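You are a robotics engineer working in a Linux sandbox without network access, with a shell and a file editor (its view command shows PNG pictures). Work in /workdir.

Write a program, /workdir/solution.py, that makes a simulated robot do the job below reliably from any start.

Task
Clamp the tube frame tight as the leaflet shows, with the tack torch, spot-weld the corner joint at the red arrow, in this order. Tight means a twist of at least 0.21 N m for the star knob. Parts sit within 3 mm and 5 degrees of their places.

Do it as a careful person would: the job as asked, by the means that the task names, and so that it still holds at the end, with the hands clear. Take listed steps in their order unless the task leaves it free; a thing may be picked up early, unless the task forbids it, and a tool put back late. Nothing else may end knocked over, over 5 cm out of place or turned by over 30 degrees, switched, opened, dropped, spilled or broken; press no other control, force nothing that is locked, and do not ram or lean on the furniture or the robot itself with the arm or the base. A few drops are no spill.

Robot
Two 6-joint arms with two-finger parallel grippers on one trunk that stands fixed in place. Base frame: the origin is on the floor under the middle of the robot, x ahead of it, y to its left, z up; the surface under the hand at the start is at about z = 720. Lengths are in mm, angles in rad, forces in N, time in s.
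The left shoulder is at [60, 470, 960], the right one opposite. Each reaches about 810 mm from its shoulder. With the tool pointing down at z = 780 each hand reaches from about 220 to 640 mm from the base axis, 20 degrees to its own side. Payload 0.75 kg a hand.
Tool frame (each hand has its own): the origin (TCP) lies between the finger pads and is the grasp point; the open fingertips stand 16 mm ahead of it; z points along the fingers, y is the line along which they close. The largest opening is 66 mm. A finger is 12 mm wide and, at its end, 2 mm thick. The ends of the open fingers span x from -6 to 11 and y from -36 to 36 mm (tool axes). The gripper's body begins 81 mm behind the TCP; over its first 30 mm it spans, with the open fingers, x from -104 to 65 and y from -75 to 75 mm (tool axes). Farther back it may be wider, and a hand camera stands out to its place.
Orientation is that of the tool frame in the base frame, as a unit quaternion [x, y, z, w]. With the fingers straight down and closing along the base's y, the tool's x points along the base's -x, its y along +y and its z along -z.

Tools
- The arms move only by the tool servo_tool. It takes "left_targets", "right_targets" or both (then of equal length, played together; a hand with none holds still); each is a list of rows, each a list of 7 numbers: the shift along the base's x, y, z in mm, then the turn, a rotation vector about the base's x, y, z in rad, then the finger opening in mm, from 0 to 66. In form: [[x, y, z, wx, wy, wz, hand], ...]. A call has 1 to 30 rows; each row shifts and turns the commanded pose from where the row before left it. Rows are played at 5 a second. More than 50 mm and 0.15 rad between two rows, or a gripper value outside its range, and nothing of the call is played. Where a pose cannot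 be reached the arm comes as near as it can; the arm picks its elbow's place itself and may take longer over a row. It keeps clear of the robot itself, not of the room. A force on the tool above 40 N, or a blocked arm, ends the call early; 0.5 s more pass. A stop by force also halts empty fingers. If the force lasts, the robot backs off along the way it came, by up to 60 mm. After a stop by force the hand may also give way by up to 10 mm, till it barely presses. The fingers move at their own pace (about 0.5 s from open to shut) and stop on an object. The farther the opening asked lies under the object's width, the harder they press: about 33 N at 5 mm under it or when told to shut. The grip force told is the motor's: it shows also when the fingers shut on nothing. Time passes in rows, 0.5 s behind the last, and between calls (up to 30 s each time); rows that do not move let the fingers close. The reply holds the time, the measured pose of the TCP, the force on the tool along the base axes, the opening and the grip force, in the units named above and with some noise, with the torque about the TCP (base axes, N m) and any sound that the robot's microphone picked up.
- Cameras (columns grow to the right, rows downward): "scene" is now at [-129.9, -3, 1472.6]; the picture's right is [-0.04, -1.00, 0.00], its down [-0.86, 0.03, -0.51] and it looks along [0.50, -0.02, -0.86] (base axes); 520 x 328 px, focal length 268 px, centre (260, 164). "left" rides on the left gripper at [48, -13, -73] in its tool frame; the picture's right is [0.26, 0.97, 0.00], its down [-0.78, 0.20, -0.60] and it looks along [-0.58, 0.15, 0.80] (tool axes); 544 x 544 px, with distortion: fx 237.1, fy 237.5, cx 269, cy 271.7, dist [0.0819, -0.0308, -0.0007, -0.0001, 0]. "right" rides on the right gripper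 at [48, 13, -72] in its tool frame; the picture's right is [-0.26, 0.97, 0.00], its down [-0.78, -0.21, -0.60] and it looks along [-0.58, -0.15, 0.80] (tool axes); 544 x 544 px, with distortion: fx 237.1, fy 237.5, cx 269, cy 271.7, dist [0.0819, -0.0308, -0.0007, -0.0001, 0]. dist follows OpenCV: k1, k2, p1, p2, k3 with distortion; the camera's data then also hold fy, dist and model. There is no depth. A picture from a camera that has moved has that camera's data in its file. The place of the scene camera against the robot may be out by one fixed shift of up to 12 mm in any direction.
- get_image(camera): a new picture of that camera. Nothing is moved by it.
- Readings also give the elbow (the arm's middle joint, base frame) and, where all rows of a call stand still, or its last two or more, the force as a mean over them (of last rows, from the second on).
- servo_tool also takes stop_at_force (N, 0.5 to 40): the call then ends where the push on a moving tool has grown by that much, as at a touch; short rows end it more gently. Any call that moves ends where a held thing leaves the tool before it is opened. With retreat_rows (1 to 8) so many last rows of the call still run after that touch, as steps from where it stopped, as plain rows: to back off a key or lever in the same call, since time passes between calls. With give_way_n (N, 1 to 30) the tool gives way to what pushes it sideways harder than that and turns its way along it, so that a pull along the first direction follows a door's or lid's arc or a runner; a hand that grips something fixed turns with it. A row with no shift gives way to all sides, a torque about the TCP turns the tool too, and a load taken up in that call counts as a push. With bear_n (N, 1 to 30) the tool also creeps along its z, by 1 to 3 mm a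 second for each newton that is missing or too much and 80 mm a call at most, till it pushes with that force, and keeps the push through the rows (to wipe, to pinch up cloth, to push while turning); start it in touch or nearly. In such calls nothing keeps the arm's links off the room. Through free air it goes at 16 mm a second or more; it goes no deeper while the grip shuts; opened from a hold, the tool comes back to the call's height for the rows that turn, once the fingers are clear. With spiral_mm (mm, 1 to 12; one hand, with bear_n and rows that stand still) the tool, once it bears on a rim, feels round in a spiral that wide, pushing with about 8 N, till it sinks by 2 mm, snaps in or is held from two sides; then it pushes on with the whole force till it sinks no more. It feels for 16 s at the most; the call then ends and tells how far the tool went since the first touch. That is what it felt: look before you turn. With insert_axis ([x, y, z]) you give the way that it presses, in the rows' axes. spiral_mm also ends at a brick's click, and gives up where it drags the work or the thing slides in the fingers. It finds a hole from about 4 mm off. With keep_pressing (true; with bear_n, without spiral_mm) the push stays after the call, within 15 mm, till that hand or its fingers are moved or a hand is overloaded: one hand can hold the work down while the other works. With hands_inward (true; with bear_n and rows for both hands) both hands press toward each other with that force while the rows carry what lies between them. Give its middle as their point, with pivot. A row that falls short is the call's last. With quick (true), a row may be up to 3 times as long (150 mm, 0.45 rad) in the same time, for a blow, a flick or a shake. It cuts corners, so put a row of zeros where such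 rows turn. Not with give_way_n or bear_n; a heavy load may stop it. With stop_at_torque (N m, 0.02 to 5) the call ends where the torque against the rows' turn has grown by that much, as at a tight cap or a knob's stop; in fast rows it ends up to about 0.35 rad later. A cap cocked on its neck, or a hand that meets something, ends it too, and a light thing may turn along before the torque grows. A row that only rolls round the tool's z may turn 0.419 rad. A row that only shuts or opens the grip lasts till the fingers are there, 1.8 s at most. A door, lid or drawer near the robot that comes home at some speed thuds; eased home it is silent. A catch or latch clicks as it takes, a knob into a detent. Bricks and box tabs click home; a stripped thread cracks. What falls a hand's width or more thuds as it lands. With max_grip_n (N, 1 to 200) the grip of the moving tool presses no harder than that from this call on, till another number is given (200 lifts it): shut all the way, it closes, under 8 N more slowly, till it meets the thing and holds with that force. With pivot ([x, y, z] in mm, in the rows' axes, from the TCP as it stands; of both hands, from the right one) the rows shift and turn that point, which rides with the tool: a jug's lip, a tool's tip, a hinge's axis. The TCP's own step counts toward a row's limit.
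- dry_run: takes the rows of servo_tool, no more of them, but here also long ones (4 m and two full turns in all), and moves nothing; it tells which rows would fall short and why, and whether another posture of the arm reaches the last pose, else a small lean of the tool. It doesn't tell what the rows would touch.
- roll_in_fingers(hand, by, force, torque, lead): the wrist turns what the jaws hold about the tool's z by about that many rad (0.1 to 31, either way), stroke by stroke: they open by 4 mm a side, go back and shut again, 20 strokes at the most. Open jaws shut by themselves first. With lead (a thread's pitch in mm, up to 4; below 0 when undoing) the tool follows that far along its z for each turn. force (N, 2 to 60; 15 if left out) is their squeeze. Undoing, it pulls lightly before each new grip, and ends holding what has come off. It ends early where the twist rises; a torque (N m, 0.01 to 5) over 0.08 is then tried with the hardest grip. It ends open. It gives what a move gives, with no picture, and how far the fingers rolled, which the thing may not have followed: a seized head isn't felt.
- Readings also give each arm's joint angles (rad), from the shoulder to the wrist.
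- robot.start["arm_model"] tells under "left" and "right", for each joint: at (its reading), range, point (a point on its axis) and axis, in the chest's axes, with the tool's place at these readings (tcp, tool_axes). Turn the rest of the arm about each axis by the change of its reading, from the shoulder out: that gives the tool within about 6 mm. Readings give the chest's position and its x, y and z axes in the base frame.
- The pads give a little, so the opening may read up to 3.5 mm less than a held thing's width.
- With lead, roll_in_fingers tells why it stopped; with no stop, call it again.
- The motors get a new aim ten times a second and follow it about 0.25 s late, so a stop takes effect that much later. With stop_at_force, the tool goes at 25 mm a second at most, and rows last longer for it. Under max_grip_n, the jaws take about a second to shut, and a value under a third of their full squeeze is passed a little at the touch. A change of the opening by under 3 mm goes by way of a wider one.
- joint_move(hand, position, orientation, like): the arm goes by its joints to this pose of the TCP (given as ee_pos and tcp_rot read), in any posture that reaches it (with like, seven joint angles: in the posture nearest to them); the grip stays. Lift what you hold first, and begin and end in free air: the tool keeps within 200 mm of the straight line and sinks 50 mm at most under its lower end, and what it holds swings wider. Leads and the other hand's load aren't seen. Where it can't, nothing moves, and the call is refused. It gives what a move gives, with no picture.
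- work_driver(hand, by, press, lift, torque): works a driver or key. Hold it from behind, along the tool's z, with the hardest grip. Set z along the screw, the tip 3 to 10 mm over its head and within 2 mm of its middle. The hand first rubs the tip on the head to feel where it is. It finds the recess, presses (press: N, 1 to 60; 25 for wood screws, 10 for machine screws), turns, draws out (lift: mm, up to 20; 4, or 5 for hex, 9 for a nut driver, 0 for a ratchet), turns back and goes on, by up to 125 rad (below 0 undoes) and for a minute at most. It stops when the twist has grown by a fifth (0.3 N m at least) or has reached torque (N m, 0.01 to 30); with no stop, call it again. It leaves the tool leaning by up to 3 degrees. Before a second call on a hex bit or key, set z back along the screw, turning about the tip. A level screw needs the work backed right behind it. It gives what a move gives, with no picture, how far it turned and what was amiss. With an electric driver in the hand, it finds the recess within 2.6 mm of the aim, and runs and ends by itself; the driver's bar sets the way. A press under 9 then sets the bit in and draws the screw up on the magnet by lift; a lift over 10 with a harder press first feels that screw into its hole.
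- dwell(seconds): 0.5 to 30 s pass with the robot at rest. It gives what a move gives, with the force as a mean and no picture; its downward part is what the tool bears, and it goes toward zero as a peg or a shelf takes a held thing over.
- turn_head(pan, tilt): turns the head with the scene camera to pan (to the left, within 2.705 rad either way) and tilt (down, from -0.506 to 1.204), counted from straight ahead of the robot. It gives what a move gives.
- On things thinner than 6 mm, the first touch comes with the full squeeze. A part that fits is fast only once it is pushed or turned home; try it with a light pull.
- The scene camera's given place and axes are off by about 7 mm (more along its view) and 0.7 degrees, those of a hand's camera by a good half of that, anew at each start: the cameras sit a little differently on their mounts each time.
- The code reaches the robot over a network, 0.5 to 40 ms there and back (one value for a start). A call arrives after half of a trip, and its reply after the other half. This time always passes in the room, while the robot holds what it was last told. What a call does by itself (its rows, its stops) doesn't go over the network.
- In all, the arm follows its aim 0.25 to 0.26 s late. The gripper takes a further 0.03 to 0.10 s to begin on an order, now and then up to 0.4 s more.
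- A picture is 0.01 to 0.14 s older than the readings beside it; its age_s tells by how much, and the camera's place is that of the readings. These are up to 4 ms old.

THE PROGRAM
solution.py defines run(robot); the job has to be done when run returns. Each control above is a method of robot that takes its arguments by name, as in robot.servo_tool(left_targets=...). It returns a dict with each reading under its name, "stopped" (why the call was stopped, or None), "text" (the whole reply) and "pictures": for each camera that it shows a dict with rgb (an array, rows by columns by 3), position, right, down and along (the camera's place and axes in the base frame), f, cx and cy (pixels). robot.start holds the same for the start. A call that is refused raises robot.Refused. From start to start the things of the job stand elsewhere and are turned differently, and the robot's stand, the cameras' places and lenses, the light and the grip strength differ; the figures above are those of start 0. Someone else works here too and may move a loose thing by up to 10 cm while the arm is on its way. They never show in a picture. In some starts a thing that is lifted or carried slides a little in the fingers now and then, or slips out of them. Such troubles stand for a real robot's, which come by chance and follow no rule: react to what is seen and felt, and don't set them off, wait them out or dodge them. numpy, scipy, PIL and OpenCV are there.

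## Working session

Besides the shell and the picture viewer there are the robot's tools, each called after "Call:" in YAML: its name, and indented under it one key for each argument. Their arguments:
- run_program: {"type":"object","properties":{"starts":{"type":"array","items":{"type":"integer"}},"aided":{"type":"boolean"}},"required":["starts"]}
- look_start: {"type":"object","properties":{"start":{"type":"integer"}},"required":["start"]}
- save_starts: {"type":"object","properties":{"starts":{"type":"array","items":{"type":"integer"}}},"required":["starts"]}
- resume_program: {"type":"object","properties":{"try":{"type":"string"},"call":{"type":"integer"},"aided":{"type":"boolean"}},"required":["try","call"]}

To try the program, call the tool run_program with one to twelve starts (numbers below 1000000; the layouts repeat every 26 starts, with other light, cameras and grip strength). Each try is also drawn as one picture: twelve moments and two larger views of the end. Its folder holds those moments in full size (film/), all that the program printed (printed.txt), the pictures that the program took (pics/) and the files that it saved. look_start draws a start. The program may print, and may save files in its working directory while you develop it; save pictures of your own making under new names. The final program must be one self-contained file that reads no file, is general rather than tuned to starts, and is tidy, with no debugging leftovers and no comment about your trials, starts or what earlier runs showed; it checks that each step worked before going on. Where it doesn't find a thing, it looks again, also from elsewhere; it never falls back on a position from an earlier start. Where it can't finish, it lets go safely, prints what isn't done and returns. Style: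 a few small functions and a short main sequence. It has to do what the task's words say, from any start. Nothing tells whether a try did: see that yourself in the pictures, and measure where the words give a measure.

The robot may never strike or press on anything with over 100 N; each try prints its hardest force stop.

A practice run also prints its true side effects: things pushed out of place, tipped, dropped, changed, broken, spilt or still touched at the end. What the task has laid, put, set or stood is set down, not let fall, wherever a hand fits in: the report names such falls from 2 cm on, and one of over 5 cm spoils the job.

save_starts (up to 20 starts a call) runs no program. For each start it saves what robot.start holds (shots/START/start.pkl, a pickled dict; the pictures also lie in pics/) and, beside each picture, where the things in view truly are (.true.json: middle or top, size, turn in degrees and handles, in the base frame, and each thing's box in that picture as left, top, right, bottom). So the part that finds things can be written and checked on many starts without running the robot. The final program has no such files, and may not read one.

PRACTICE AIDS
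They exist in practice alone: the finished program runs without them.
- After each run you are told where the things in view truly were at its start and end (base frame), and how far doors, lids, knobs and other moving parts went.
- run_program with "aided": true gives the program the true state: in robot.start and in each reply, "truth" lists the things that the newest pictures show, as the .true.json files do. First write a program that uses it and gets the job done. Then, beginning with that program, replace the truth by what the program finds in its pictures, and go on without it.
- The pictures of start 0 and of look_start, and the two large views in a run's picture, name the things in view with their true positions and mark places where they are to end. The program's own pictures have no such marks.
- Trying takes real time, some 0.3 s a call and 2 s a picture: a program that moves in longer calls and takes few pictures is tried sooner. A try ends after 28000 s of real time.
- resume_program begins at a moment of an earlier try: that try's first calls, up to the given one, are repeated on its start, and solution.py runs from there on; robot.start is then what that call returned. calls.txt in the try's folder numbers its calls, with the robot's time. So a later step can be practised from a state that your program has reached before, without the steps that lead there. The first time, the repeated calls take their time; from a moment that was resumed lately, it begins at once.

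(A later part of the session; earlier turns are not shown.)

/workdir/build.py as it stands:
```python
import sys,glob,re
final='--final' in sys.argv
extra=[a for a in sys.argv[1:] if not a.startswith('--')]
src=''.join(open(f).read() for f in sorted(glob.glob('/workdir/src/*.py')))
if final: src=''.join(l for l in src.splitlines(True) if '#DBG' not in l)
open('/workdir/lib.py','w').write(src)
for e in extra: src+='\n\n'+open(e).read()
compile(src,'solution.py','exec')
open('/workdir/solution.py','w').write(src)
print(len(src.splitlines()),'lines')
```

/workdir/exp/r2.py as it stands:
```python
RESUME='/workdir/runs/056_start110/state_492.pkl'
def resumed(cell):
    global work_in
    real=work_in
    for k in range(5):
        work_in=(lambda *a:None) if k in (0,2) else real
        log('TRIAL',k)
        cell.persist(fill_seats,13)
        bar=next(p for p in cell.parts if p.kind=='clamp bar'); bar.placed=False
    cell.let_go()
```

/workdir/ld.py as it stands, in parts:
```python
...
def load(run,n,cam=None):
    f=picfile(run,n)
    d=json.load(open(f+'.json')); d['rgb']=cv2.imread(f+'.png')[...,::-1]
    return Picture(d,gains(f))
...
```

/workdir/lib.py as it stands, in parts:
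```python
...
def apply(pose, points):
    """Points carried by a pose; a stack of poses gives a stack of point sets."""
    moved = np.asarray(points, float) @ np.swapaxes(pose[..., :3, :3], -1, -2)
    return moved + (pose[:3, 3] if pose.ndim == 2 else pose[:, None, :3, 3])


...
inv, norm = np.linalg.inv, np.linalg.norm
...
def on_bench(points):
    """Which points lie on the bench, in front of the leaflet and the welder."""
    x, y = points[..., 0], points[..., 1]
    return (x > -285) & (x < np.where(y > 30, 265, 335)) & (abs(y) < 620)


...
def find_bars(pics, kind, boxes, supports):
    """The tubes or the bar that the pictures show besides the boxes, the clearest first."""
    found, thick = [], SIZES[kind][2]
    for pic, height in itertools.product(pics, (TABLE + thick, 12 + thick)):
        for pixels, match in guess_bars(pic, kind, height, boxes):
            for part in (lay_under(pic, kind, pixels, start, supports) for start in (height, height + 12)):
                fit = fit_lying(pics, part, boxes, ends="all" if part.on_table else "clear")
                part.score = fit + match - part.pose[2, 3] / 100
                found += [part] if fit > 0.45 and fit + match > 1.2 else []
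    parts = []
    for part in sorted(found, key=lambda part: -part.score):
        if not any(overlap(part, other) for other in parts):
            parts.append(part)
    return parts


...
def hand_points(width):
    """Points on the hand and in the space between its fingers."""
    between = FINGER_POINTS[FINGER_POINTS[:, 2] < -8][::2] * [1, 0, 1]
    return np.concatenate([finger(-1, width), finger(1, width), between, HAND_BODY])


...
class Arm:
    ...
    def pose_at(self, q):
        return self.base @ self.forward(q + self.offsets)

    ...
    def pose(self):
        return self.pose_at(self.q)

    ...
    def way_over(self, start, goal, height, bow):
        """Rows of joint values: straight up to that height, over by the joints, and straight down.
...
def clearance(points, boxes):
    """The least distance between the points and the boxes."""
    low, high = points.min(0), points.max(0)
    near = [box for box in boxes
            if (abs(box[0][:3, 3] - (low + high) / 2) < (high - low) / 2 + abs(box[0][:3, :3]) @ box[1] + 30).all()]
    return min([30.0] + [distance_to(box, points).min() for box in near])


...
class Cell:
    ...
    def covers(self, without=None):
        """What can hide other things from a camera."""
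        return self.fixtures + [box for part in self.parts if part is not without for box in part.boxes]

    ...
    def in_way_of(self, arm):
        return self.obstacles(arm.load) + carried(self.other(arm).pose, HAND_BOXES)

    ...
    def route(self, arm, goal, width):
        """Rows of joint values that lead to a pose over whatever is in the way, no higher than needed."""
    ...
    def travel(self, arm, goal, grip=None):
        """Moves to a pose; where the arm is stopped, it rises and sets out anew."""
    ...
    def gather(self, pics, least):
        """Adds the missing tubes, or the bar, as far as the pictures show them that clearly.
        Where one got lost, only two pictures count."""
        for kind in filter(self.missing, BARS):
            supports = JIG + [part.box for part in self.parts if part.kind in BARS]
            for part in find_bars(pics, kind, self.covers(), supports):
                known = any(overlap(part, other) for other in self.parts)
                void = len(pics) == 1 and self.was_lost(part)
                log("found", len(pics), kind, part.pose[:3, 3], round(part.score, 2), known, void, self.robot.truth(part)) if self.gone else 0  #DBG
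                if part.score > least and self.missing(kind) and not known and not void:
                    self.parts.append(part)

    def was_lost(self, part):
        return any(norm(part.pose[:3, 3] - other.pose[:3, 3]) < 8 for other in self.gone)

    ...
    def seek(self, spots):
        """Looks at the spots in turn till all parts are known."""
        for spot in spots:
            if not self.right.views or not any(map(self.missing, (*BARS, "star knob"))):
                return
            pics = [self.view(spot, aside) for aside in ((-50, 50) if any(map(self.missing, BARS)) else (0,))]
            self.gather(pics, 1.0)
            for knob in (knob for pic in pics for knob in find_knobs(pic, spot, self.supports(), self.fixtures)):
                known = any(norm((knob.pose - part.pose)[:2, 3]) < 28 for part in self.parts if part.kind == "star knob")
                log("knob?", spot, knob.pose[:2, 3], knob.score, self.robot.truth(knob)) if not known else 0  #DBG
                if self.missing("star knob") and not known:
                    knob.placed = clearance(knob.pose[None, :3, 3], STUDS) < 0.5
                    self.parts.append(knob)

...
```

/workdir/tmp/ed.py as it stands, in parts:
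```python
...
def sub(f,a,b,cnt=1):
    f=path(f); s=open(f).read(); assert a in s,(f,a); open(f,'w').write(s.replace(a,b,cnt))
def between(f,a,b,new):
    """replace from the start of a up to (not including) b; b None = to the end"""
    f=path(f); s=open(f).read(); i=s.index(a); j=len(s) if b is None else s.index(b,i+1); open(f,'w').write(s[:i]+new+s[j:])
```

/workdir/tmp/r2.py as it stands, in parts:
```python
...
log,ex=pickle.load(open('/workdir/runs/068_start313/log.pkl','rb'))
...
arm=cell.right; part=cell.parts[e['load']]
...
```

```bash
cd /workdir && cat src/i_torch.py src/z_main.py; cat tmp/r2.py; cat tmp/ed.py; cat lg.sh
```

```text
# ---------------------------------------------------------------- the weld

TORCH_GRASP = shift(5, 0, -12) @ DOWN @ inv(FINGERTIP)
TORCH_TILT = ry(-20 * DEG) @ rx(10 * DEG)
STAND_OFF, BESIDE_GAP, SLACK_YAW = 11.3, 1.7, 30 * DEG
TRIGGER_PUSHES, UNDER = (np.r_[8, np.linspace(15, 35, 14)], np.linspace(37, 43, 5)), 10.0
MOUTH, TRIGGER = NOZZLE @ shift(x=-23), shift(-20, 4, -26)


def aimed(cell, yaw):
    """The torch's pose with its nozzle at the stand-off from the joint, aimed just beside the gap between the tubes."""
    return shift(x=-BESIDE_GAP) @ flat(*cell.joint, yaw) @ TORCH_TILT @ shift(*-apply(MOUTH, (-STAND_OFF, 0, 0)))


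def plan_tack(cell):
    """The least yaw of the torch at which the left fingertips reach under its trigger, and their pose on the torch."""
    pokes = [TRIGGER @ rz(slant * DEG) @ rx(90 * DEG) @ rz(np.pi) @ inv(FINGERTIP) for slant in range(-35, 11, 5)]
    for yaw in np.arange(26, 66) * DEG:
        spares = [min(cell.left.spare_reach(shift(z=-z) @ aimed(cell, yaw) @ poke @ shift(z=depth), SWIVEL)
                      for z, depth in ((0, 0), (UNDER, 7), (UNDER, -45))) for poke in pokes]
        if max(spares) > 0:
            return yaw, pokes[np.argmax(spares)]
    raise Failed("the trigger is not within reach")


def seen_off(pics, part, sigma, boxes=(), ends="all"):
    """The shift that takes a part to where the pictures show it."""
    seen = Part(part.kind, part.pose)
    score = fit_box(pics, seen, np.r_[sigma, [1e-5] * 3], (16, 7, 3, 1.5), boxes, ends)
    log("seen", part.kind, round(float(score), 2), getattr(seen, "info", None), (seen.pose - part.pose)[:3, 3])  #DBG
    if score < 0.35:
        raise Again(f"the {part.kind} is not to be seen")
    return (seen.pose - part.pose)[:3, 3]


def nozzle_offset(cell):
    """By how much the nozzle lies off where the right arm takes it to be.
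    The left hand sees it from two sides, and measures it against the tube under it."""
    left, pics = cell.left, []
    for asides in (range(-60, 91, 30), range(90, -61, -30)):
        poses = (left.view_of(cell.joint[:2], ahead, aside, 75, -aside / 4, 30)
                 for aside in asides for ahead in range(-60, -220, -20))
        pose = next((pose for pose in poses if pose[2, 3] < 100 and cell.free(left, pose, 25)), None)
        if pose is None:
            raise Failed("there is no room to look at the nozzle")
        cell.travel(left, pose, OPEN)
        pics.append(cell.look(left))
    cell.watch(cell.right)
    tube = min(cell.parts, key=lambda part: norm(part.pose[:3, 3] - cell.joint * [0, 1, 0.5]))
    level = seen_off(pics, tube, (0.1, 0.3, 2), cell.covers(tube), "none")
    return seen_off(pics, Part("nozzle", cell.right.load.pose @ NOZZLE), (4, 4, 4)) - level


def has_bead(pic, joint):
    """Whether a shiny bead shows on the joint; bare tubes look the same all along their seam."""
    patch = sample(pic.grey, pic.project(grid(range(-9, 10), range(-5, 6), [-0.5]) + joint)).reshape(19, -1)
    log("bead", np.std(patch - np.median(patch, 1, keepdims=True)) / patch.mean())  #DBG
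    uneven = np.std(patch - np.median(patch, 1, keepdims=True)) > 0.06 * patch.mean()
    return uneven and np.percentile(patch[5:14, 2:9], 80) > 0.7 * np.median(patch[[0, -1]])


def hold_still(cell, arm, pose):
    """Brings the torch's mouth to where it lies in this pose, and keeps it there."""
    for attempt in range(10):
        arm.go(shift(z=7) @ pose @ inv(arm.hold), pose @ inv(arm.hold))
        arm.relax()
        cell.watch(arm)
        miss = ((arm.load.pose - pose) @ MOUTH)[:3, 3]
        log("aim", miss)  #DBG
        if (abs(miss) < np.array([1.5, 1.5, 0.7]) * (1 + attempt / 9)).all():
            return True
    return False


def pull_trigger(arm, touch):
    """Pushes the trigger up for three seconds, slowly harder so that the torch stays put, and lets go.
    If it has not clicked by then, it pushes on a little."""
    rows = arm.rows_along(arm.straight([touch], 4))
    for pushes in TRIGGER_PUSHES:
        for arm.push in -pushes:
            rows += arm.rows_to(arm.target)
        arm.send(rows)
        log("pushed", (arm.pose - touch)[:3, 3], arm.robot.torch())  #DBG
        rows = []
        if "click" in arm.reply["text"]:
            break
    arm.push = 0
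    arm.send(arm.rows_to(arm.target) + arm.rows_along(arm.straight([shift(z=-UNDER) @ touch], 8)))
    log("off", len(rows), (arm.pose - touch)[:3, 3], arm.robot.torch())  #DBG


def fire(cell):
    """Aims the held torch at the joint and pulls its trigger with the left hand."""
    left, right = cell.arms
    yaw, poke = plan_tack(cell)
    log("TACK", yaw / DEG)  #DBG
    above = shift(z=30) @ aimed(cell, min(yaw, SLACK_YAW))
    cell.travel(right, above @ inv(right.hold))
    cell.steer(right, shift(z=12) @ aimed(cell, yaw), (2.5, 2.5, 2.5))
    goal = shift(*-nozzle_offset(cell)) @ aimed(cell, yaw)
    touch = goal @ poke
    left.set_grip(0, 1)
    cell.travel(left, shift(z=-UNDER) @ touch @ shift(z=-45))
    cell.watch(right)
    touch = shift(*seen_off([cell.look(left)], right.load, (3, 2, 3))) @ touch
    if left.settle(shift(z=-UNDER) @ touch, (2.5, 2.5, 2.5)) and hold_still(cell, right, goal):
        pull_trigger(left, touch)
    left.go(shift(z=-UNDER) @ touch @ shift(z=-45), touch @ shift(z=-90))
    right.go(above @ inv(right.hold))
    cell.park(left)


def weld(cell):
    """Takes the torch, tacks the joint, puts the torch back in its stand and looks for the bead."""
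    if cell.missing("tack torch"):
        raise Again("the tack torch is not in its stand")
    torch = next(part for part in cell.parts if part.kind == "tack torch")
    cell.right.base = cell.right.fitted_base
    stop = Stop(0, torch.pose @ TORCH_GRASP, np.array([0, 0, 45.0]), 50)
    stop.tool = cell.inspect(cell.right, torch, stop) @ stop.tool
    cell.take(Leg(cell.right, TORCH_GRASP, stop, None, 0), torch)
    fire(cell)
    cell.put_back(cell.right)
    if not has_bead(cell.view(cell.joint[:2]), cell.joint):
        raise Again("no bead shows on the joint")


# ---------------------------------------------------------------- the job

SEATS = ([("long tube", flat(x, 0, 10, np.pi / 2)) for x in (-90, 90)]
         + [("cross tube", flat(0, y, 10)) for y in (-150, 150, -50, 50)]
         + [("short tube", flat(x, y, 10, np.pi / 2)) for y in (100, -100, 0) for x in (35, -35)]
         + [("clamp bar", flat(0, 0, 25, np.pi / 2))])
TUBE_SEATS = SEATS[:12]  #DBG


def set_up(cell):
    cell.find_station()
    cell.survey()
    for arm in cell.arms:
        cell.calibrate(arm)
    cell.survey()


def fill_seats(cell, count):
    """Sees to it that the leaflet's first so many parts are in their seats."""
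    for kind, seat in SEATS[:count]:
        cell.bring(kind, seat, insert_bar if kind == "clamp bar" else insert_tube)


def lay_tubes(cell):
    for count in range(1, len(SEATS)):
        cell.persist(fill_seats, count)
        cell.robot.checkpoint(cell)  #DBG


def lay_bar(cell):
    cell.survey()
    cell.persist(fill_seats, len(SEATS))
    cell.robot.checkpoint(cell)  #DBG


def tighten_knobs(cell):
    for y in (100, -100):
        cell.persist(clamp, flat(0, y, KNOB_STARTED))
        cell.robot.checkpoint(cell)  #DBG


def tack_joint(cell):
    cell.persist(weld)


def job(cell):
    steps = [set_up, lay_tubes, lay_bar, tighten_knobs, tack_joint]
    try:
        while steps:
            steps[0](cell)
            steps.pop(0)
    except (Failed, cell.robot.Refused) as trouble:
        print(f"Stopped, as {trouble}. Not done:", ", ".join(step.__name__.replace("_", " ") for step in steps))
        import traceback; log(traceback.format_exc())  #DBG
    try:
        cell.let_go()
    except (Failed, cell.robot.Refused) as trouble:
        print(f"The hands are not clear, as {trouble}.")


def run(robot):
    import sys; sys.path.insert(0, "/workdir"); import dbg; return dbg.run(robot, globals())  #DBG
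    job(Cell(robot))
import sys; sys.path.insert(0,'/workdir')
import lib, dbg, numpy as np, time, pickle
from lib import *
lib.LOG=sys.stdout
class R:
    start={}
    def stamp(s): return ''
cell=dbg.restore(lib.__dict__,R(),'/workdir/runs/068_start313/state_404.pkl')
log,ex=pickle.load(open('/workdir/runs/068_start313/log.pkl','rb'))
e=dict((n,e) for n,e in ex if e['kind']=='look')[413]
arm=cell.right; part=cell.parts[e['load']]
for p,(k,pose) in zip(cell.parts,e['parts']): p.pose=pose
arm.base=arm.fitted_base; arm.load=part; arm.hold=inv(e['tool'])@part.pose; arm.target=arm.q=arm.joints_for(e['tool']); arm.width=19
cell.left.q=cell.left.joints_for(cell.left.rest_pose())
for yaw in (0,np.pi):
    goal=shift(z=28)@flat(-28,0,17.8,yaw)@inv(arm.hold)
    pts=np.r_[hand_points(19),apply(arm.hold,part.points)]; boxes=cell.in_way_of(arm)
    print(goal[:3,3],[clearance(apply(p,pts),boxes) for p in (e['tool'],goal)])
    js=cell.route(arm,goal,19)
    print([(*map(round,arm.pose_at(q)[:3,3]),round(clearance(apply(arm.pose_at(q),pts),boxes))) for q in js])
import glob
def path(f): return glob.glob('/workdir/src/'+f+'*')[0]
def sub(f,a,b,cnt=1):
    f=path(f); s=open(f).read(); assert a in s,(f,a); open(f,'w').write(s.replace(a,b,cnt))
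def between(f,a,b,new):
    """replace from the start of a up to (not including) b; b None = to the end"""
    f=path(f); s=open(f).read(); i=s.index(a); j=len(s) if b is None else s.index(b,i+1); open(f,'w').write(s[:i]+new+s[j:])
#!/bin/bash
# lg.sh RUN pattern [width]
cat /workdir/runs/$1*/dbg.txt | sed 's/array//g; s/np.float64//g; s/ \+/ /g; s/\[ /[/g; s/ \]/]/g' | grep -E "$2" | cut -c1-${3:-150}
```

```bash
cd /workdir/tmp && cat > e5.py <<'EOF'
from ed import *
between('f_cell','    def route(self','    def travel(self','''    def route(self, arm, goal, width):
        """Rows of joint values that lead to a pose over whatever is in the way, no higher than needed.
        Only near its ends may the way be as tight as it is there."""
        def lack(pose):
            at = apply(pose, points)
            wanted = min(18, *(room + 0.2 * norm((at - end)[:, :2], axis=1).mean() for end, room in zip(ends, rooms)))
            return max(wanted - clearance(at, boxes), 0)

        boxes, points = self.in_way_of(arm), hand_points(width)
        if arm.load:
            points = np.r_[points, apply(arm.hold, arm.load.points)]
        start, ways = arm.pose_at(arm.target), []
        ends = [apply(pose, points) for pose in (start, goal)]
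        rooms = [clearance(end, boxes) - 2 for end in ends]
        for bow, height in itertools.product((0, 40, 80), np.arange(min(start[2, 3], goal[2, 3], 290), 300, 15)):
            joints = arm.way_over(start, goal, height, bow)
            lacking = np.array([lack(arm.pose_at(q)) for q in joints])
            ways.append(((lacking ** 3).sum() + (height + bow) / 10, joints))
            if not lacking.any():
                log("bowed", bow, height) if bow else 0  #DBG
                return joints
        log("tight travel", min(way[0] for way in ways), rooms, [round(clearance(apply(arm.pose_at(q), points), boxes)) for q in min(ways, key=lambda way: way[0])[1]])  #DBG
        return min(ways, key=lambda way: way[0])[1]

''')
EOF
python3 e5.py && cd .. && python3 build.py && python3 tmp/r2.py; ./lg.sh 068_start313 'found|survey|AGAIN' 200 | tail -40
```

```text
1963 lines
[-60.11   0.    62.12] [np.float64(2.0616777475967094), np.float64(20.146711890529428)]
 tight travel 68.28921912429793 [np.float64(0.061677747596470045), np.float64(18.146711890529428)] [0, -2, 8, 22, 30, 30, 30, 30, 30, 30, 30, 30, 17, 14, 30, 29, 30, 30, 20]
[(-113, -385, 59, 0), (-113, -385, 74, -2), (-112, -374, 75, 8), (-111, -359, 76, 22), (-111, -339, 78, 30), (-111, -317, 79, 30), (-111, -291, 80, 30), (-110, -263, 81, 30), (-108, -232, 81, 30), (-105, -201, 82, 30), (-100, -168, 81, 30), (-93, -137, 81, 30), (-86, -107, 80, 17), (-79, -79, 78, 14), (-72, -53, 77, 30), (-66, -32, 76, 29), (-63, -14, 75, 30), (-60, 0, 74, 30), (-60, 0, 62, 20)]
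[ 4.11 -0.   62.12] [np.float64(2.0616777475967094), np.float64(20.146711890529428)]
 tight travel 146.45477306683026 [np.float64(0.061677747596470045), np.float64(18.146711890529428)] [0, -2, -5, 3, 15, 22, 25, 30, 30, 30, 30, 30, 30, 30, 30, 30, 30, 29, 24, 24, 28, 30, 30, 30, 30, 30, 30, 30, 30, 30, 30, 29, 19]
[(-113, -385, 59, 0), (-113, -385, 74, -2), (-113, -385, 89, -5), (-105, -379, 90, 3), (-95, -371, 92, 15), (-85, -361, 93, 22), (-73, -351, 95, 25), (-62, -339, 97, 30), (-50, -325, 99, 30), (-38, -311, 100, 30), (-27, -295, 101, 30), (-16, -279, 102, 30), (-5, -261, 103, 30), (4, -243, 103, 30), (12, -225, 103, 30), (20, -206, 103, 30), (26, -186, 103, 30), (30, -167, 102, 29), (33, -149, 101, 24), (35, -130, 100, 24), (36, -113, 99, 28), (36, -96, 98, 30), (34, -80, 97, 30), (32, -66, 96, 30), (28, -52, 94, 30), (25, -40, 93, 30), (20, -30, 92, 30), (16, -20, 91, 30), (12, -12, 90, 30), (8, -5, 89, 30), (4, 0, 89, 30), (4, 0, 75, 29), (4, 0, 62, 19)]
[4 4s] survey [('tac', 61, -420, 90, -1), ('cla', 97, 459, -7, 173), ('lon', 14, 284, -2, -1), ('lon', 36, 240, -2, 2), ('cro', -77, 337, -2, 4), ('cro', -66, 392, -2, 6), ('cro', 121, 386, -2, 0), ('
[64 122s] survey [('tac', 61, -420, 90, -1), ('cla', 97, 459, -7, 173), ('lon', 14, 284, -2, -1), ('lon', 36, 240, -2, 2), ('cro', -77, 337, -2, 4), ('cro', -66, 392, -2, 6), ('cro', 121, 386, -2, -1)
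[369 589s] AGAIN the fingers did not get down to the short tube
[371 594s] survey [('tac', 61, -420, 90, -1), ('cla', 97, 459, -7, 173), ('sho', -81, -392, -2, -3), ('sho', 237, -252, -2, 108), ('sta', -73, -483, -2, 0), ('sta', -153, -94, -2, 0)]
[414 662s] AGAIN the short tube slipped out
[422 675s] found 2 short tube [-60.78 -140.68 29.23] 0.94 False False T-err [-0.78 0.32 -0.77] yaw -0.8 tilt 0/0.8
[467 766s] found 2 short tube [-36.96 -229.01 -0.33] 1.82 False False T-err [23.04 -88.01 -30.33] yaw -7.9 tilt 0/2.4
[467 766s] found 2 short tube [-45.32 -195.05 11.37] 1.71 False False T-err [14.68 -54.05 -18.63] yaw -8.1 tilt 0/2.6
[467 766s] found 2 short tube [-60.31 -134.16 32.06] 1.23 False False T-err [-0.31 6.84 2.06] yaw -8.0 tilt 0/2.3
[467 766s] survey [('tac', 61, -420, 90, -1), ('cla', 96, 459, -7, 173), ('sta', -73, -483, -2, 0), ('sta', -153, -94, -2, 0), ('sho', -37, -229, 0, 159)]
[470 778s] AGAIN the short tube is not where it was
[480 796s] found 2 short tube [310.3 8.44 -5.94] 1.38 False False T-err [275.3 7.44 -15.94] yaw -88.4 tilt 0/1.6
[480 796s] survey [('tac', 61, -420, 90, -1), ('cla', 96, 459, -7, 173), ('sta', -73, -483, -2, 0), ('sta', -153, -94, -2, 0), ('sho', 310, 8, -6, 2)]
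[480 796s] AGAIN no short tube is within reach
[514 871s] found 2 short tube [305.19 4.44 -4.34] 1.39 False False T-err [270.19 3.44 -14.34] yaw -89.5 tilt 0/2.3
[514 871s] survey [('tac', 61, -420, 90, -1), ('cla', 96, 459, -7, 173), ('sta', -73, -483, -2, 0), ('sta', -153, -94, -2, 0), ('sho', 305, 4, -4, 0)]
[514 871s] AGAIN no short tube is within reach
[585 1018s] survey [('tac', 61, -420, 90, -1), ('cla', 96, 459, -7, 173), ('sta', -73, -483, -2, 0), ('sta', -153, -94, -2, 0)]
[585 1018s] AGAIN no short tube is within reach
[631 1110s] found 2 short tube [-61.67 -140.48 29.06] 0.94 False False T-err [-1.67 0.52 -0.94] yaw -0.8 tilt 0/1.1
[646 1147s] found 2 short tube [-32.74 -234.59 -0.2] 1.73 False False T-err [27.26 -93.59 -30.2] yaw -8.1 tilt 0/1.7
[646 1147s] found 2 short tube [-62.5 -134.81 31.36] 1.14 False False T-err [-2.5 6.19 1.36] yaw -1.6 tilt 0/0.2
[646 1147s] survey [('tac', 61, -420, 90, -1), ('cla', 97, 459, -7, 173), ('sta', -73, -483, -2, 0), ('sta', -153, -94, -2, 0), ('sho', -33, -235, 0, 159)]
[649 1158s] AGAIN the short tube is not where it was
[724 1307s] survey [('tac', 61, -420, 90, -1), ('cla', 96, 459, -7, 173), ('sta', -73, -483, -2, 0), ('sta', -153, -94, -2, 0)]
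[724 1307s] AGAIN no short tube is within reach
[738 1333s] found 2 short tube [319.52 -4.4 -1.41] 1.23 False False T-err [284.52 -5.4 -11.41] yaw 88.7 tilt 0/1.9
[738 1333s] survey [('tac', 61, -420, 90, -1), ('cla', 97, 459, -7, 173), ('sta', -73, -483, -2, 0), ('sta', -153, -94, -2, 0), ('sho', 320, -4, -1, -1)]
[738 1333s] AGAIN no short tube is within reach
[797 1457s] found 2 short tube [-37.01 -231.4 -0.22] 1.82 False False T-err [22.99 -90.4 -30.22] yaw -7.8 tilt 0/2.3
[797 1457s] found 2 short tube [-62.53 -134.43 31.79] 1.23 False False T-err [-2.53 6.57 1.79] yaw -1.2 tilt 0/0.0
[797 1457s] survey [('tac', 61, -420, 90, -1), ('cla', 96, 459, -7, 173), ('sta', -73, -483, -2, 0), ('sta', -153, -94, -2, 0), ('sho', -37, -231, 0, 159)]
[800 1468s] AGAIN the short tube is not where it was
[810 1487s] found 2 short tube [308.67 9.87 -6.27] 1.31 False False T-err [273.67 8.87 -16.27] yaw -86.2 tilt 0/2.6
[810 1487s] survey [('tac', 61, -420, 90, -1), ('cla', 96, 459, -7, 173), ('sta', -73, -483, -2, 0), ('sta', -153, -94, -2, 0), ('sho', 309, 10, -6, 4)]
[810 1487s] AGAIN no short tube is within reach
```

```bash
cd /workdir && for r in 060 061 062 063 064 065 067 068; do for d in runs/${r}_*; do [ -f $d/dbg.txt ] && grep -h "found 2" $d/dbg.txt | sed "s|^|$(basename $d) |" ; done; done | sed 's/array//g; s/np.float64//g; s/ \+/ /g; s/\[ /[/g; s/ \]/]/g' | grep -v 068_start313 | awk '{print}' | cut -c1-170 | head -70
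```

```text
061_start171 [69 141s] found 2 long tube [-48.49 230.35 -1.87] 2.08 False False T-err [-1.49 0.35 0.13] yaw -0.2 tilt 0/0.1
061_start176 [143 266s] found 2 long tube [88.64 -5.71 18.89] 1.65 False False T-err [-5.36 -8.71 1.89] yaw -0.0 tilt 25/1.5
061_start176 [155 295s] found 2 long tube [88.67 -5.75 18.78] 1.63 False False T-err [-5.33 -8.75 1.78] yaw -0.0 tilt 25/1.6
061_start176 [167 325s] found 2 long tube [88.66 -5.79 18.81] 1.66 False False T-err [-5.34 -8.79 1.81] yaw -0.0 tilt 25/1.6
061_start176 [179 354s] found 2 long tube [88.69 -6.03 18.69] 1.62 False False T-err [-5.31 -9.03 1.69] yaw -0.0 tilt 25/1.5
061_start176 [191 384s] found 2 long tube [88.71 -5.94 18.75] 1.63 False False T-err [-5.29 -8.94 1.75] yaw -0.0 tilt 25/1.6
062_start184 [188 305s] found 2 long tube [90.19 35.77 14.57] 2.19 False False T-err [0.19 -0.23 0.57] yaw -0.1 tilt 2/1.6
062_start184 [440 734s] found 2 short tube [-66.1 -123.79 31.8] 1.27 False False T-err [-1.1 -0.79 1.8] yaw -0.1 tilt 0/0.6
062_start187 [63 128s] found 2 long tube [-0.85 225.69 -1.57] 2.08 False False T-err [-0.85 -0.31 0.43] yaw -0.3 tilt 0/0.1
062_start189 [122 248s] found 2 long tube [11.97 -31.37 19.43] 1.53 False False T-err [-1.03 0.63 1.43] yaw -0.2 tilt 90/0.3
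062_start191 [477 798s] found 2 clamp bar [70.79 474.85 -8.52] 2.5 False False T-err [-1.21 -0.15 -1.52] yaw -0.5 tilt 0/0.2
062_start197 [464 777s] found 2 short tube [214.2 -234.33 -2.64] 2.55 False False T-err [0.2 -0.33 -0.64] yaw -0.2 tilt 0/0.0
062_start200 [83 164s] found 2 long tube [-26.32 240.7 -1.83] 2.14 False False T-err [-1.32 -0.3 0.17] yaw 0.3 tilt 0/0.0
062_start202 [250 444s] found 2 cross tube [60.97 286.46 -3.11] 2.62 False False T-err [-0.03 -0.54 -1.11] yaw 0.4 tilt 0/0.1
062_start215 [99 199s] found 2 long tube [31.98 290.47 -2.52] 2.36 False False T-err [-1.02 -0.53 -0.52] yaw 0.0 tilt 0/0.0
062_start215 [182 362s] found 2 cross tube [-165.69 26.59 -2.35] 2.61 False False T-err [0.31 -0.41 -0.35] yaw -0.2 tilt 0/0.2
062_start215 [228 436s] found 2 cross tube [62.6 241.28 -1.33] 2.51 False False T-err [-0.4 -0.72 0.67] yaw 0.0 tilt 0/0.0
062_start215 [455 827s] found 2 short tube [251.99 -179.26 -1.38] 2.45 False False T-err [-1.01 -1.26 0.62] yaw 0.2 tilt 0/0.2
062_start225 [395 657s] found 2 short tube [56.06 -243.72 -1.63] 2.55 False False T-err [-0.94 0.28 0.37] yaw 0.2 tilt 180/0.4
062_start228 [304 506s] found 2 short tube [147.64 -133.15 -2.74] 2.43 False False T-err [-0.36 0.85 -0.74] yaw -1.0 tilt 0/3.2
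064_start215 [17 1019s] found 2 short tube [257.36 -158.65 -2.54] 2.51 False False T-err [0.36 -0.65 -0.54] yaw 0.1 tilt 0/0.1
065_start301 [333 577s] found 2 short tube [-57.18 -39.91 28.68] 1.02 False False T-err [14.82 -9.91 -1.32] yaw 0.7 tilt 0/0.7
065_start301 [383 681s] found 2 short tube [16.91 -104.76 21.95] 1.45 False False T-err [-0.09 -0.76 -0.05] yaw 0.1 tilt 157/14.2
065_start303 [129 236s] found 2 long tube [-35.86 209.24 -2.19] 2.22 False False T-err [-0.86 -0.76 -0.19] yaw -0.1 tilt 0/0.0
065_start306 [297 493s] found 2 short tube [12.81 -267.79 -2.28] 2.6 False False T-err [-0.19 0.21 -0.28] yaw -0.5 tilt 0/0.5
065_start307 [376 595s] found 2 short tube [-59.36 -305.8 -2.58] 2.48 False False T-err [-0.36 0.2 -0.58] yaw -0.1 tilt 0/0.4
065_start307 [413 654s] found 2 short tube [-132.16 -376.82 -4.01] 2.2 False False T-err [-0.16 1.18 -2.01] yaw -0.4 tilt 0/0.4
065_start308 [99 180s] found 2 long tube [108.44 233.36 -2.88] 2.36 False False T-err [0.44 -0.64 -0.88] yaw 0.5 tilt 0/0.1
065_start308 [165 312s] found 2 cross tube [-60.48 1.71 17.62] 2.28 False False T-err [-0.48 -0.29 -0.38] yaw 0.1 tilt 0/0.1
065_start308 [438 749s] found 2 short tube [44.01 -236.28 -0.86] 2.35 False False T-err [-0.99 -0.28 1.14] yaw 0.1 tilt 90/0.3
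065_start309 [112 195s] found 2 cross tube [-106.64 286.43 -3.08] 2.6 False False T-err [-0.64 -0.57 -1.08] yaw -0.1 tilt 0/0.1
065_start311 [98 187s] found 2 long tube [102.68 241.11 -2.99] 2.44 False False T-err [-0.32 -0.89 -0.99] yaw 0.2 tilt 0/0.1
065_start311 [276 502s] found 2 cross tube [198.47 419.41 -3.85] 2.08 False False T-err [-2.53 -1.59 -1.85] yaw -0.5 tilt 0/0.6
068_start312 [309 501s] found 2 short tube [-145.45 -244.37 -2.32] 2.52 False False T-err [-0.45 -0.37 -0.32] yaw -0.1 tilt 0/0.4
068_start323 [89 161s] found 2 long tube [-32.76 282.08 -1.3] 2.19 False False T-err [-1.76 0.08 0.7] yaw -0.1 tilt 0/0.2
068_start399 [141 254s] found 2 cross tube [-35.65 284.74 -2.12] 2.57 False False T-err [-0.65 -0.26 -0.12] yaw -0.2 tilt 0/0.0
068_start401 [81 150s] found 2 long tube [96.95 234.89 -1.14] 2.25 False False T-err [-1.05 -0.11 0.86] yaw -0.6 tilt 0/0.3
068_start401 [148 254s] found 2 long tube [-89.88 76.81 15.99] 2.1 False False T-err [0.12 0.81 0.99] yaw -0.1 tilt 2/2.0
068_start401 [480 752s] found 2 short tube [309.28 -0.19 -5.44] 1.41 False False T-err [274.28 -1.19 -15.44] yaw 89.9 tilt 0/3.7
068_start401 [577 948s] found 2 short tube [311.87 19.95 -2.76] 1.33 False False T-err [276.87 18.95 -12.76] yaw -45.5 tilt 0/2.0
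068_start401 [654 1103s] found 2 short tube [307.17 -2.96 -4.47] 1.45 False False T-err [272.17 -3.96 -14.47] yaw 90.0 tilt 0/2.5
068_start401 [759 1314s] found 2 short tube [278.75 32.2 -2.49] 1.25 False False T-err [243.75 31.2 -12.49] yaw -1.8 tilt 0/0.1
068_start401 [789 1377s] found 2 short tube [238.31 694.07 -4.21] 1.33 False False T-err [203.31 593.07 -14.21] yaw -89.9 tilt 0/0.0
068_start405 [366 641s] found 2 short tube [73.52 -224.27 -2.19] 2.57 False False T-err [-0.48 -0.27 -0.19] yaw 0.0 tilt 90/0.4
068_start414 [170 268s] found 2 long tube [84.71 -0.06 17.17] 1.72 False False T-err [-8.29 -0.06 3.17] yaw -0.1 tilt 42/0.2
068_start414 [193 312s] found 2 long tube [92.74 -1.49 17.87] 2.19 False False T-err [-0.26 -0.49 -0.13] yaw 0.2 tilt 90/0.0
068_start414 [344 539s] found 2 cross tube [38.32 349.64 -2.56] 2.35 False False T-err [-0.68 -0.36 -0.56] yaw -0.1 tilt 0/0.3
068_start415 [267 471s] found 2 cross tube [197.93 420.82 -2.69] 2.12 False False T-err [-2.07 -0.18 -0.69] yaw 0.2 tilt 0/0.2
```

```bash
cd /workdir/tmp && cat > e6.py <<'EOF'
from ed import *
sub('c_parts','np.where(y > 30, 265, 335)','np.where(y > -30, 265, 335)')
sub('c_parts','if fit > 0.45 and fit + match > 1.2 else []','if fit > 0.45 and fit + match > 1.2 and on_bench(part.pose[:3, 3]) else []')
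sub('f_cell','self.gather(pics, 1.0)','self.gather(pics, 0.85)')
sub('f_cell','''Where one got lost, only two pictures count."""''','''Where one got lost, only two pictures count, and other places go first."""''')
sub('f_cell','''            for part in find_bars(pics, kind, self.covers(), supports):
''','''            found = find_bars(pics, kind, self.covers(), supports)
            for part in sorted(found, key=lambda part: 0.7 * self.was_lost(part) - part.score):
''')
EOF
python3 e6.py; cd ..; python3 build.py; cat tmp/k3.py; python3 tmp/k3.py 2>&1 | tail -50
```

```text
1964 lines
import pickle,glob,numpy as np,re
np.set_printoptions(precision=0,suppress=True,linewidth=200)
for run in sorted(glob.glob('/workdir/runs/0[56]*')):
    try: log,ex=pickle.load(open(run+'/log.pkl','rb')); txt=open(run+'/dbg.txt').read()
    except Exception: continue
    L={n:(name,kw,r) for n,name,kw,r in log}
    for m in re.finditer(r'\[(\d+) \d+s\] AGAIN the (.*?) slipped out',txt):
        n,kind=int(m.group(1)),m.group(2)
        if n not in L: continue
        name,kw,r=L[n]; side='left' if 'left_targets' in kw else 'right'
        pos=np.array(r[side+'_ee_pos'])
        prev=[L[k][2] for k in range(n-1,n-8,-1) if k in L and L[k][0]=='servo_tool'][0]
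        d=''
        if r.get('truth') and prev.get('truth'):
            a=[np.array(t['centre']) for t in prev['truth'] if t['name']==kind]
            nxt=L.get(n+1,L[n])[2].get('truth') or r['truth']
            b=[(np.array(t['centre']),t.get('tilt')) for t in nxt if t['name']==kind]
            if a and b:
                c,t=max(b,key=lambda c:min(np.linalg.norm(c[0]-x) for x in a)); d='-> %s d %.0f tilt %s'%(c,np.linalg.norm((c-pos)[:2]),t)
        print(run[14:],kind[:5],side[0],len(kw[side+'_targets']),(r['stopped'] or '')[11:17],'force' if 'force' in (r['stopped'] or '') else '',np.array(prev[side+'_ee_pos']),pos,d)
051_start28 cross l 6   [654. 360. 745.] [651. 361. 770.] -> [639. 350. 730.] d 16 tilt 0
051_start28 short r 24 row 14  [ 449. -182.  774.] [392. -77. 813.] -> [ 468. -237.  730.] d 177 tilt 90
051_start33 short r 30 row 9   [ 660. -227.  774.] [ 660. -222.  863.] -> [ 614. -239.  730.] d 49 tilt 90
051_start35 long  l 30 row 9   [497. 157. 772.] [497. 159. 876.] -> [506. 192. 730.] d 34 tilt 90
051_start42 cross l 12 row 7   [345. 416. 773.] [390. 345. 785.] -> [350. 419. 730.] d 84 tilt 0
052_start55 cross l 6 row 6   [460. 385. 743.] [460. 386. 772.] -> [411. 396. 730.] d 50 tilt 0
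052_start67 long  l 6   [516. 164. 746.] [517. 163. 774.] -> [521. 155. 730.] d 9 tilt 0
053_start69 star  r 5 row 4   [514. -14. 806.] [514. -13. 810.] -> [515. -10. 779.] d 3 tilt 0
053_start70 short r 30 row 8   [ 528. -330.  775.] [ 523. -322.  833.] -> [ 509. -285.  730.] d 40 tilt 90
053_start71 cross l 24 row 7   [375. 283. 773.] [387. 238. 797.] -> [380. 276. 730.] d 39 tilt 0
053_start93 long  l 19 row 19  [427. -61. 789.] [431. -50. 772.] -> [425. -60. 742.] d 12 tilt 0
053_start93 short l 15 row 11  [358. -29. 778.] [482.  29. 810.] -> [332.  26.  10.] d 151 tilt 0
056_start107 short l 30 row 9   [420. -12. 792.] [428.  -4. 853.] -> [373. -25. 762.] d 59 tilt 90
056_start116 short r 6   [ 422. -166.  747.] [ 421. -166.  772.] -> [ 404. -162.  730.] d 17 tilt 0
056_start118 clamp l 6 row 6   [475. 415. 735.] [475. 414. 767.] -> [467. 421. 725.] d 10 tilt 0
056_start118 clamp l 6   [475. 416. 737.] [474. 416. 764.] -> [466. 423. 725.] d 11 tilt 0
059_start122 cross r 6   [459. -34. 765.] [460. -34. 792.] -> [460. -15. 750.] d 19 tilt 0
059_start122 cross l 6 row 6   [378. 381. 751.] [376. 382. 783.] -> [369. 416. 730.] d 35 tilt 0
059_start124 cross l 6   [570. 235. 747.] [568. 237. 774.] -> [579. 236. 730.] d 11 tilt 0
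059_start124 cross l 6   [561. 282. 746.] [557. 284. 776.] -> [569. 284. 730.] d 12 tilt 0
059_start124 clamp r 6   [308. -45. 736.] [306. -44. 767.] -> [300. -35. 725.] d 11 tilt 0
059_start126 cross l 25 row 15  [505. 343. 772.] [472. 176. 814.] -> [483. 246. 730.] d 71 tilt 90
059_start126 cross l 13 row 13  [313. 366. 774.] [419. 142. 795.] -> [403. 235. 730.] d 94 tilt 0
059_start126 clamp l 27 row 8   [439. 424. 766.] [442. 416. 821.] -> [433. 424. 725.] d 12 tilt 0
059_start129 cross r 6   [407. -27. 766.] [408. -27. 792.] -> [412. -13. 750.] d 14 tilt 0
062_start184 long  l 6   [557.  89. 758.] [556.  90. 789.] -> [555.  76. 746.] d 14 tilt 2
062_start184 short l 6 row 6   [390. -60. 771.] [391. -64. 802.] -> [400. -83. 762.] d 21 tilt 0
062_start189 long  r 15 row 13  [ 457. -201.  790.] [ 586. -168.  799.] -> [528. -42. 750.] d 139 tilt 90
062_start197 short r 6   [ 712. -282.  749.] [ 712. -282.  776.] -> [ 729. -294.  730.] d 21 tilt 0
062_start215 long  l 6   [516. 278. 746.] [515. 279. 777.] -> [548. 281. 730.] d 33 tilt 0
062_start215 cross l 11 row 11  [604. 334. 777.] [514. 141. 795.] -> [578. 232. 730.] d 111 tilt 0
062_start215 short r 30 row 25  [ 662. -224.  772.] [ 620. -200.  837.] -> [ 768. -188.  730.] d 149 tilt 0
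062_start225 short r 22 row 8   [ 556. -390.  770.] [ 560. -362.  821.] -> [ 572. -354.  730.] d 14 tilt 180
065_start301 short l 6   [438. -63. 776.] [438. -67. 808.] -> [443. -90. 762.] d 24 tilt 0
065_start301 short r 21 row 13  [ 562. -270.  772.] [ 546. -134.  808.] -> [ 532. -164.  754.] d 33 tilt 157
065_start307 short r 6   [ 360. -309.  748.] [ 358. -309.  776.] -> [ 356. -316.  730.] d 7 tilt 0
065_start308 cross r 6   [356.   6. 765.] [356.   8. 793.] -> [355.  -8. 750.] d 16 tilt 0
065_start308 short r 30 row 19  [ 426. -318.  772.] [ 462. -227.  818.] -> [ 460. -246.  730.] d 19 tilt 90
068_start312 short r 27 row 7   [ 316. -273.  776.] [ 317. -269.  831.] -> [ 320. -304.  730.] d 35 tilt 0
068_start313 short r 16 row 13 force [ 303. -392.  774.] [ 386. -109.  769.] -> [ 355. -151.  762.] d 52 tilt 0
068_start401 long  l 6   [517. 223. 746.] [515. 223. 772.] -> [513. 225. 730.] d 3 tilt 0
068_start401 short r 20 row 9   [ 295. -365.  773.] [ 348. -303.  820.] -> [ 124. -453.   10.] d 270 tilt 90
068_start405 short r 6   [ 563. -268.  744.] [ 560. -266.  772.] -> [ 589. -284.  730.] d 34 tilt 90
068_start414 long  l 6 row 6   [555.  76. 767.] [549.  78. 792.] -> [558.  39. 750.] d 40 tilt 90
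```

```bash
cd /workdir && cat dbg.py; ls runs/068_start401 | head -30
```

```text
import pickle, time, traceback, os, json
import numpy as np
class Logged:
    """dev wrapper: logs calls and replies without pixels"""
    def __init__(s, robot):
        s._r=robot; s.log=[]; s.start=robot.start; s.Refused=robot.Refused; s.n=0; s.extra=[]; s.t=robot.start.get('t',0); s.tr=robot.start.get('truth'); s.J=None; s.g=None
    def __getattr__(s,name):
        f=getattr(s._r,name)
        def call(**kw):
            rep=f(**kw); s.n+=1; s.t=rep.get('t',s.t)
            s.tr=rep.get('truth') or s.tr
            s.log.append((s.n,name,kw,{k:v for k,v in rep.items() if k!='pictures'}))
            for l in rep['text'].split('\n'):
                if any(w in l for w in ('sound','heard','click','thud','crack')): s.g['log']('SOUND',l)
            return rep
        return call
    def stamp(s): return f'[{s.n} {s.t:.0f}s]'
    def note(s,**kw): s.extra.append((s.n,kw))
    def things(s):
        t=s.tr
        if not t: return []
        if isinstance(t,dict): t=t.get('things') or sum((v if isinstance(v,list) else v.get('things',[]) for v in t.values()),[])
        return t
    def truth(s,part):
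        if not s.tr: return ''
        b=s.g['CELL'].base; o=np.linalg.inv(b)[:3,3]
        J=np.array([round((o[0]-15)/50)*50+15,round((o[1]-40)/50)*50+40,732])
        c=[t for t in s.things() if t['name']==part.kind]
        if not c: return 'T?'
        t=min(c,key=lambda t:np.linalg.norm(np.array(t['centre'])-J-part.pose[:3,3]))
        yaw=np.degrees(np.arctan2(part.pose[1,0],part.pose[0,0]))
        return f"T-err {part.pose[:3,3]-(np.array(t['centre'])-J)} yaw {(yaw-t['yaw']+90)%180-90:.1f} tilt {t.get('tilt')}/{np.degrees(np.arccos(min(part.pose[2,2],1))):.1f}"
    def checkpoint(s,cell):
        r=cell.robot
        cell.robot=None
        for a in cell.arms: a.robot=None
        st=dict(cell={k:v for k,v in cell.__dict__.items() if k not in('arms','left','right','parts','gone')},
                parts=[dict(p.__dict__) for p in cell.parts],
                arms=[{k:(v if k!='load' else (cell.parts.index(v) if v in cell.parts else None)) for k,v in a.__dict__.items() if k not in('reply','way_back')} for a in cell.arms])
        cell.robot=r
        for a in cell.arms: a.robot=r
        pickle.dump(st,open(f'state_{s.n}.pkl','wb')); s.g['log']('CHECKPOINT',s.n,'t',s.t); s.dump()
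    def dump(s): pickle.dump((s.log,s.extra),open('log.pkl','wb'))
def restore(g,robot,f):
    st=pickle.load(open(f,'rb'))
    cell=g['Cell'].__new__(g['Cell']); cell.__dict__.update(st['cell']); cell.robot=robot; cell.parts=[]; cell.gone=[]; cell.surveys=2; cell.__dict__.setdefault('gains',1)
    for d in st['parts']:
        p=g['Part'](d['kind'],d['pose']); p.__dict__.update(d); cell.parts.append(p)
    cell.button=g['Part']('start button',st['button']) if st.get('button') is not None else None
    cell.arms=[]
    for d in st['arms']:
        a=g['Arm'].__new__(g['Arm']); a.__dict__.update(d); a.__dict__.setdefault('gains',1); a.robot=robot; a.load=None if d['load'] is None else cell.parts[d['load']]; a.reply=robot.start; cell.arms.append(a)
    cell.left,cell.right=cell.arms
    return cell
def run(robot,g):
    robot=Logged(robot); robot.g=g; g['LOG']=open('dbg.txt','w'); t0=time.time()
    try:
        if robot.start.get('t',0)>0 and 'RESUME' in g:
            f=g['RESUME']
            if isinstance(f,dict): f=f[min(f,key=lambda t:abs(t-robot.start['t']))]
            g['FROM']=f; g['CELL']=cell=restore(g,robot,f); g['resumed'](cell)
        else:
            g['CELL']=cell=g['Cell'](robot); g['job'](cell)
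    except BaseException:
        traceback.print_exc(file=g['LOG']); print(traceback.format_exc()[-400:])
    finally:
        robot.dump(); print('real',round(time.time()-t0),'s'); g['LOG'].close()
def _yaw(s,part):
    t=s.log[-1][3].get('truth')
    if not t: return ''
    b=s.g['CELL'].base; o=np.linalg.inv(b)[:3,3]
    J=np.array([round((o[0]-15)/50)*50+15,round((o[1]-40)/50)*50+40,732])
    c=[x for x in t if x['name']==part.kind and np.linalg.norm(np.array(x['centre'])-J-part.pose[:3,3])<30]
    return [(x['yaw'],x['centre'][2]-732) for x in c]
Logged.yaw=_yaw
def _torch(s):
    rep=next(l[3] for l in s.log[::-1] if 'right_ee_pos' in l[3]); t=rep.get('truth') or []
    g=s.g; b=g['CELL'].base; o=np.linalg.inv(b)[:3,3]
    J=np.array([round((o[0]-15)/50)*50+15,round((o[1]-40)/50)*50+40,732])
    R=g['CELL'].right; q=R.backward(_read(rep,'right')); out=[(R.pose_at(q)@R.hold@g['MOUTH'])[:3,3],rep['right_ft_force'][2]] if R.load else []
    return out+[(x['yaw'],x['tilt'],np.array(x['handles'][0])-J) for x in t if x['name']=='tack torch']
def _read(rep,side):
    from scipy.spatial.transform import Rotation
    P=np.eye(4); P[:3,3]=rep[side+'_ee_pos']; P[:3,:3]=Rotation.from_quat(rep[side+'_tcp_rot']).as_matrix(); return P
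Logged.torch=_torch
calls.txt
dbg.txt
film
film.png
log.pkl
pics
printed.txt
solution.py
state_177.pkl
state_202.pkl
state_253.pkl
state_277.pkl
state_304.pkl
state_332.pkl
state_360.pkl
state_384.pkl
state_411.pkl
state_439.pkl
state_462.pkl
```

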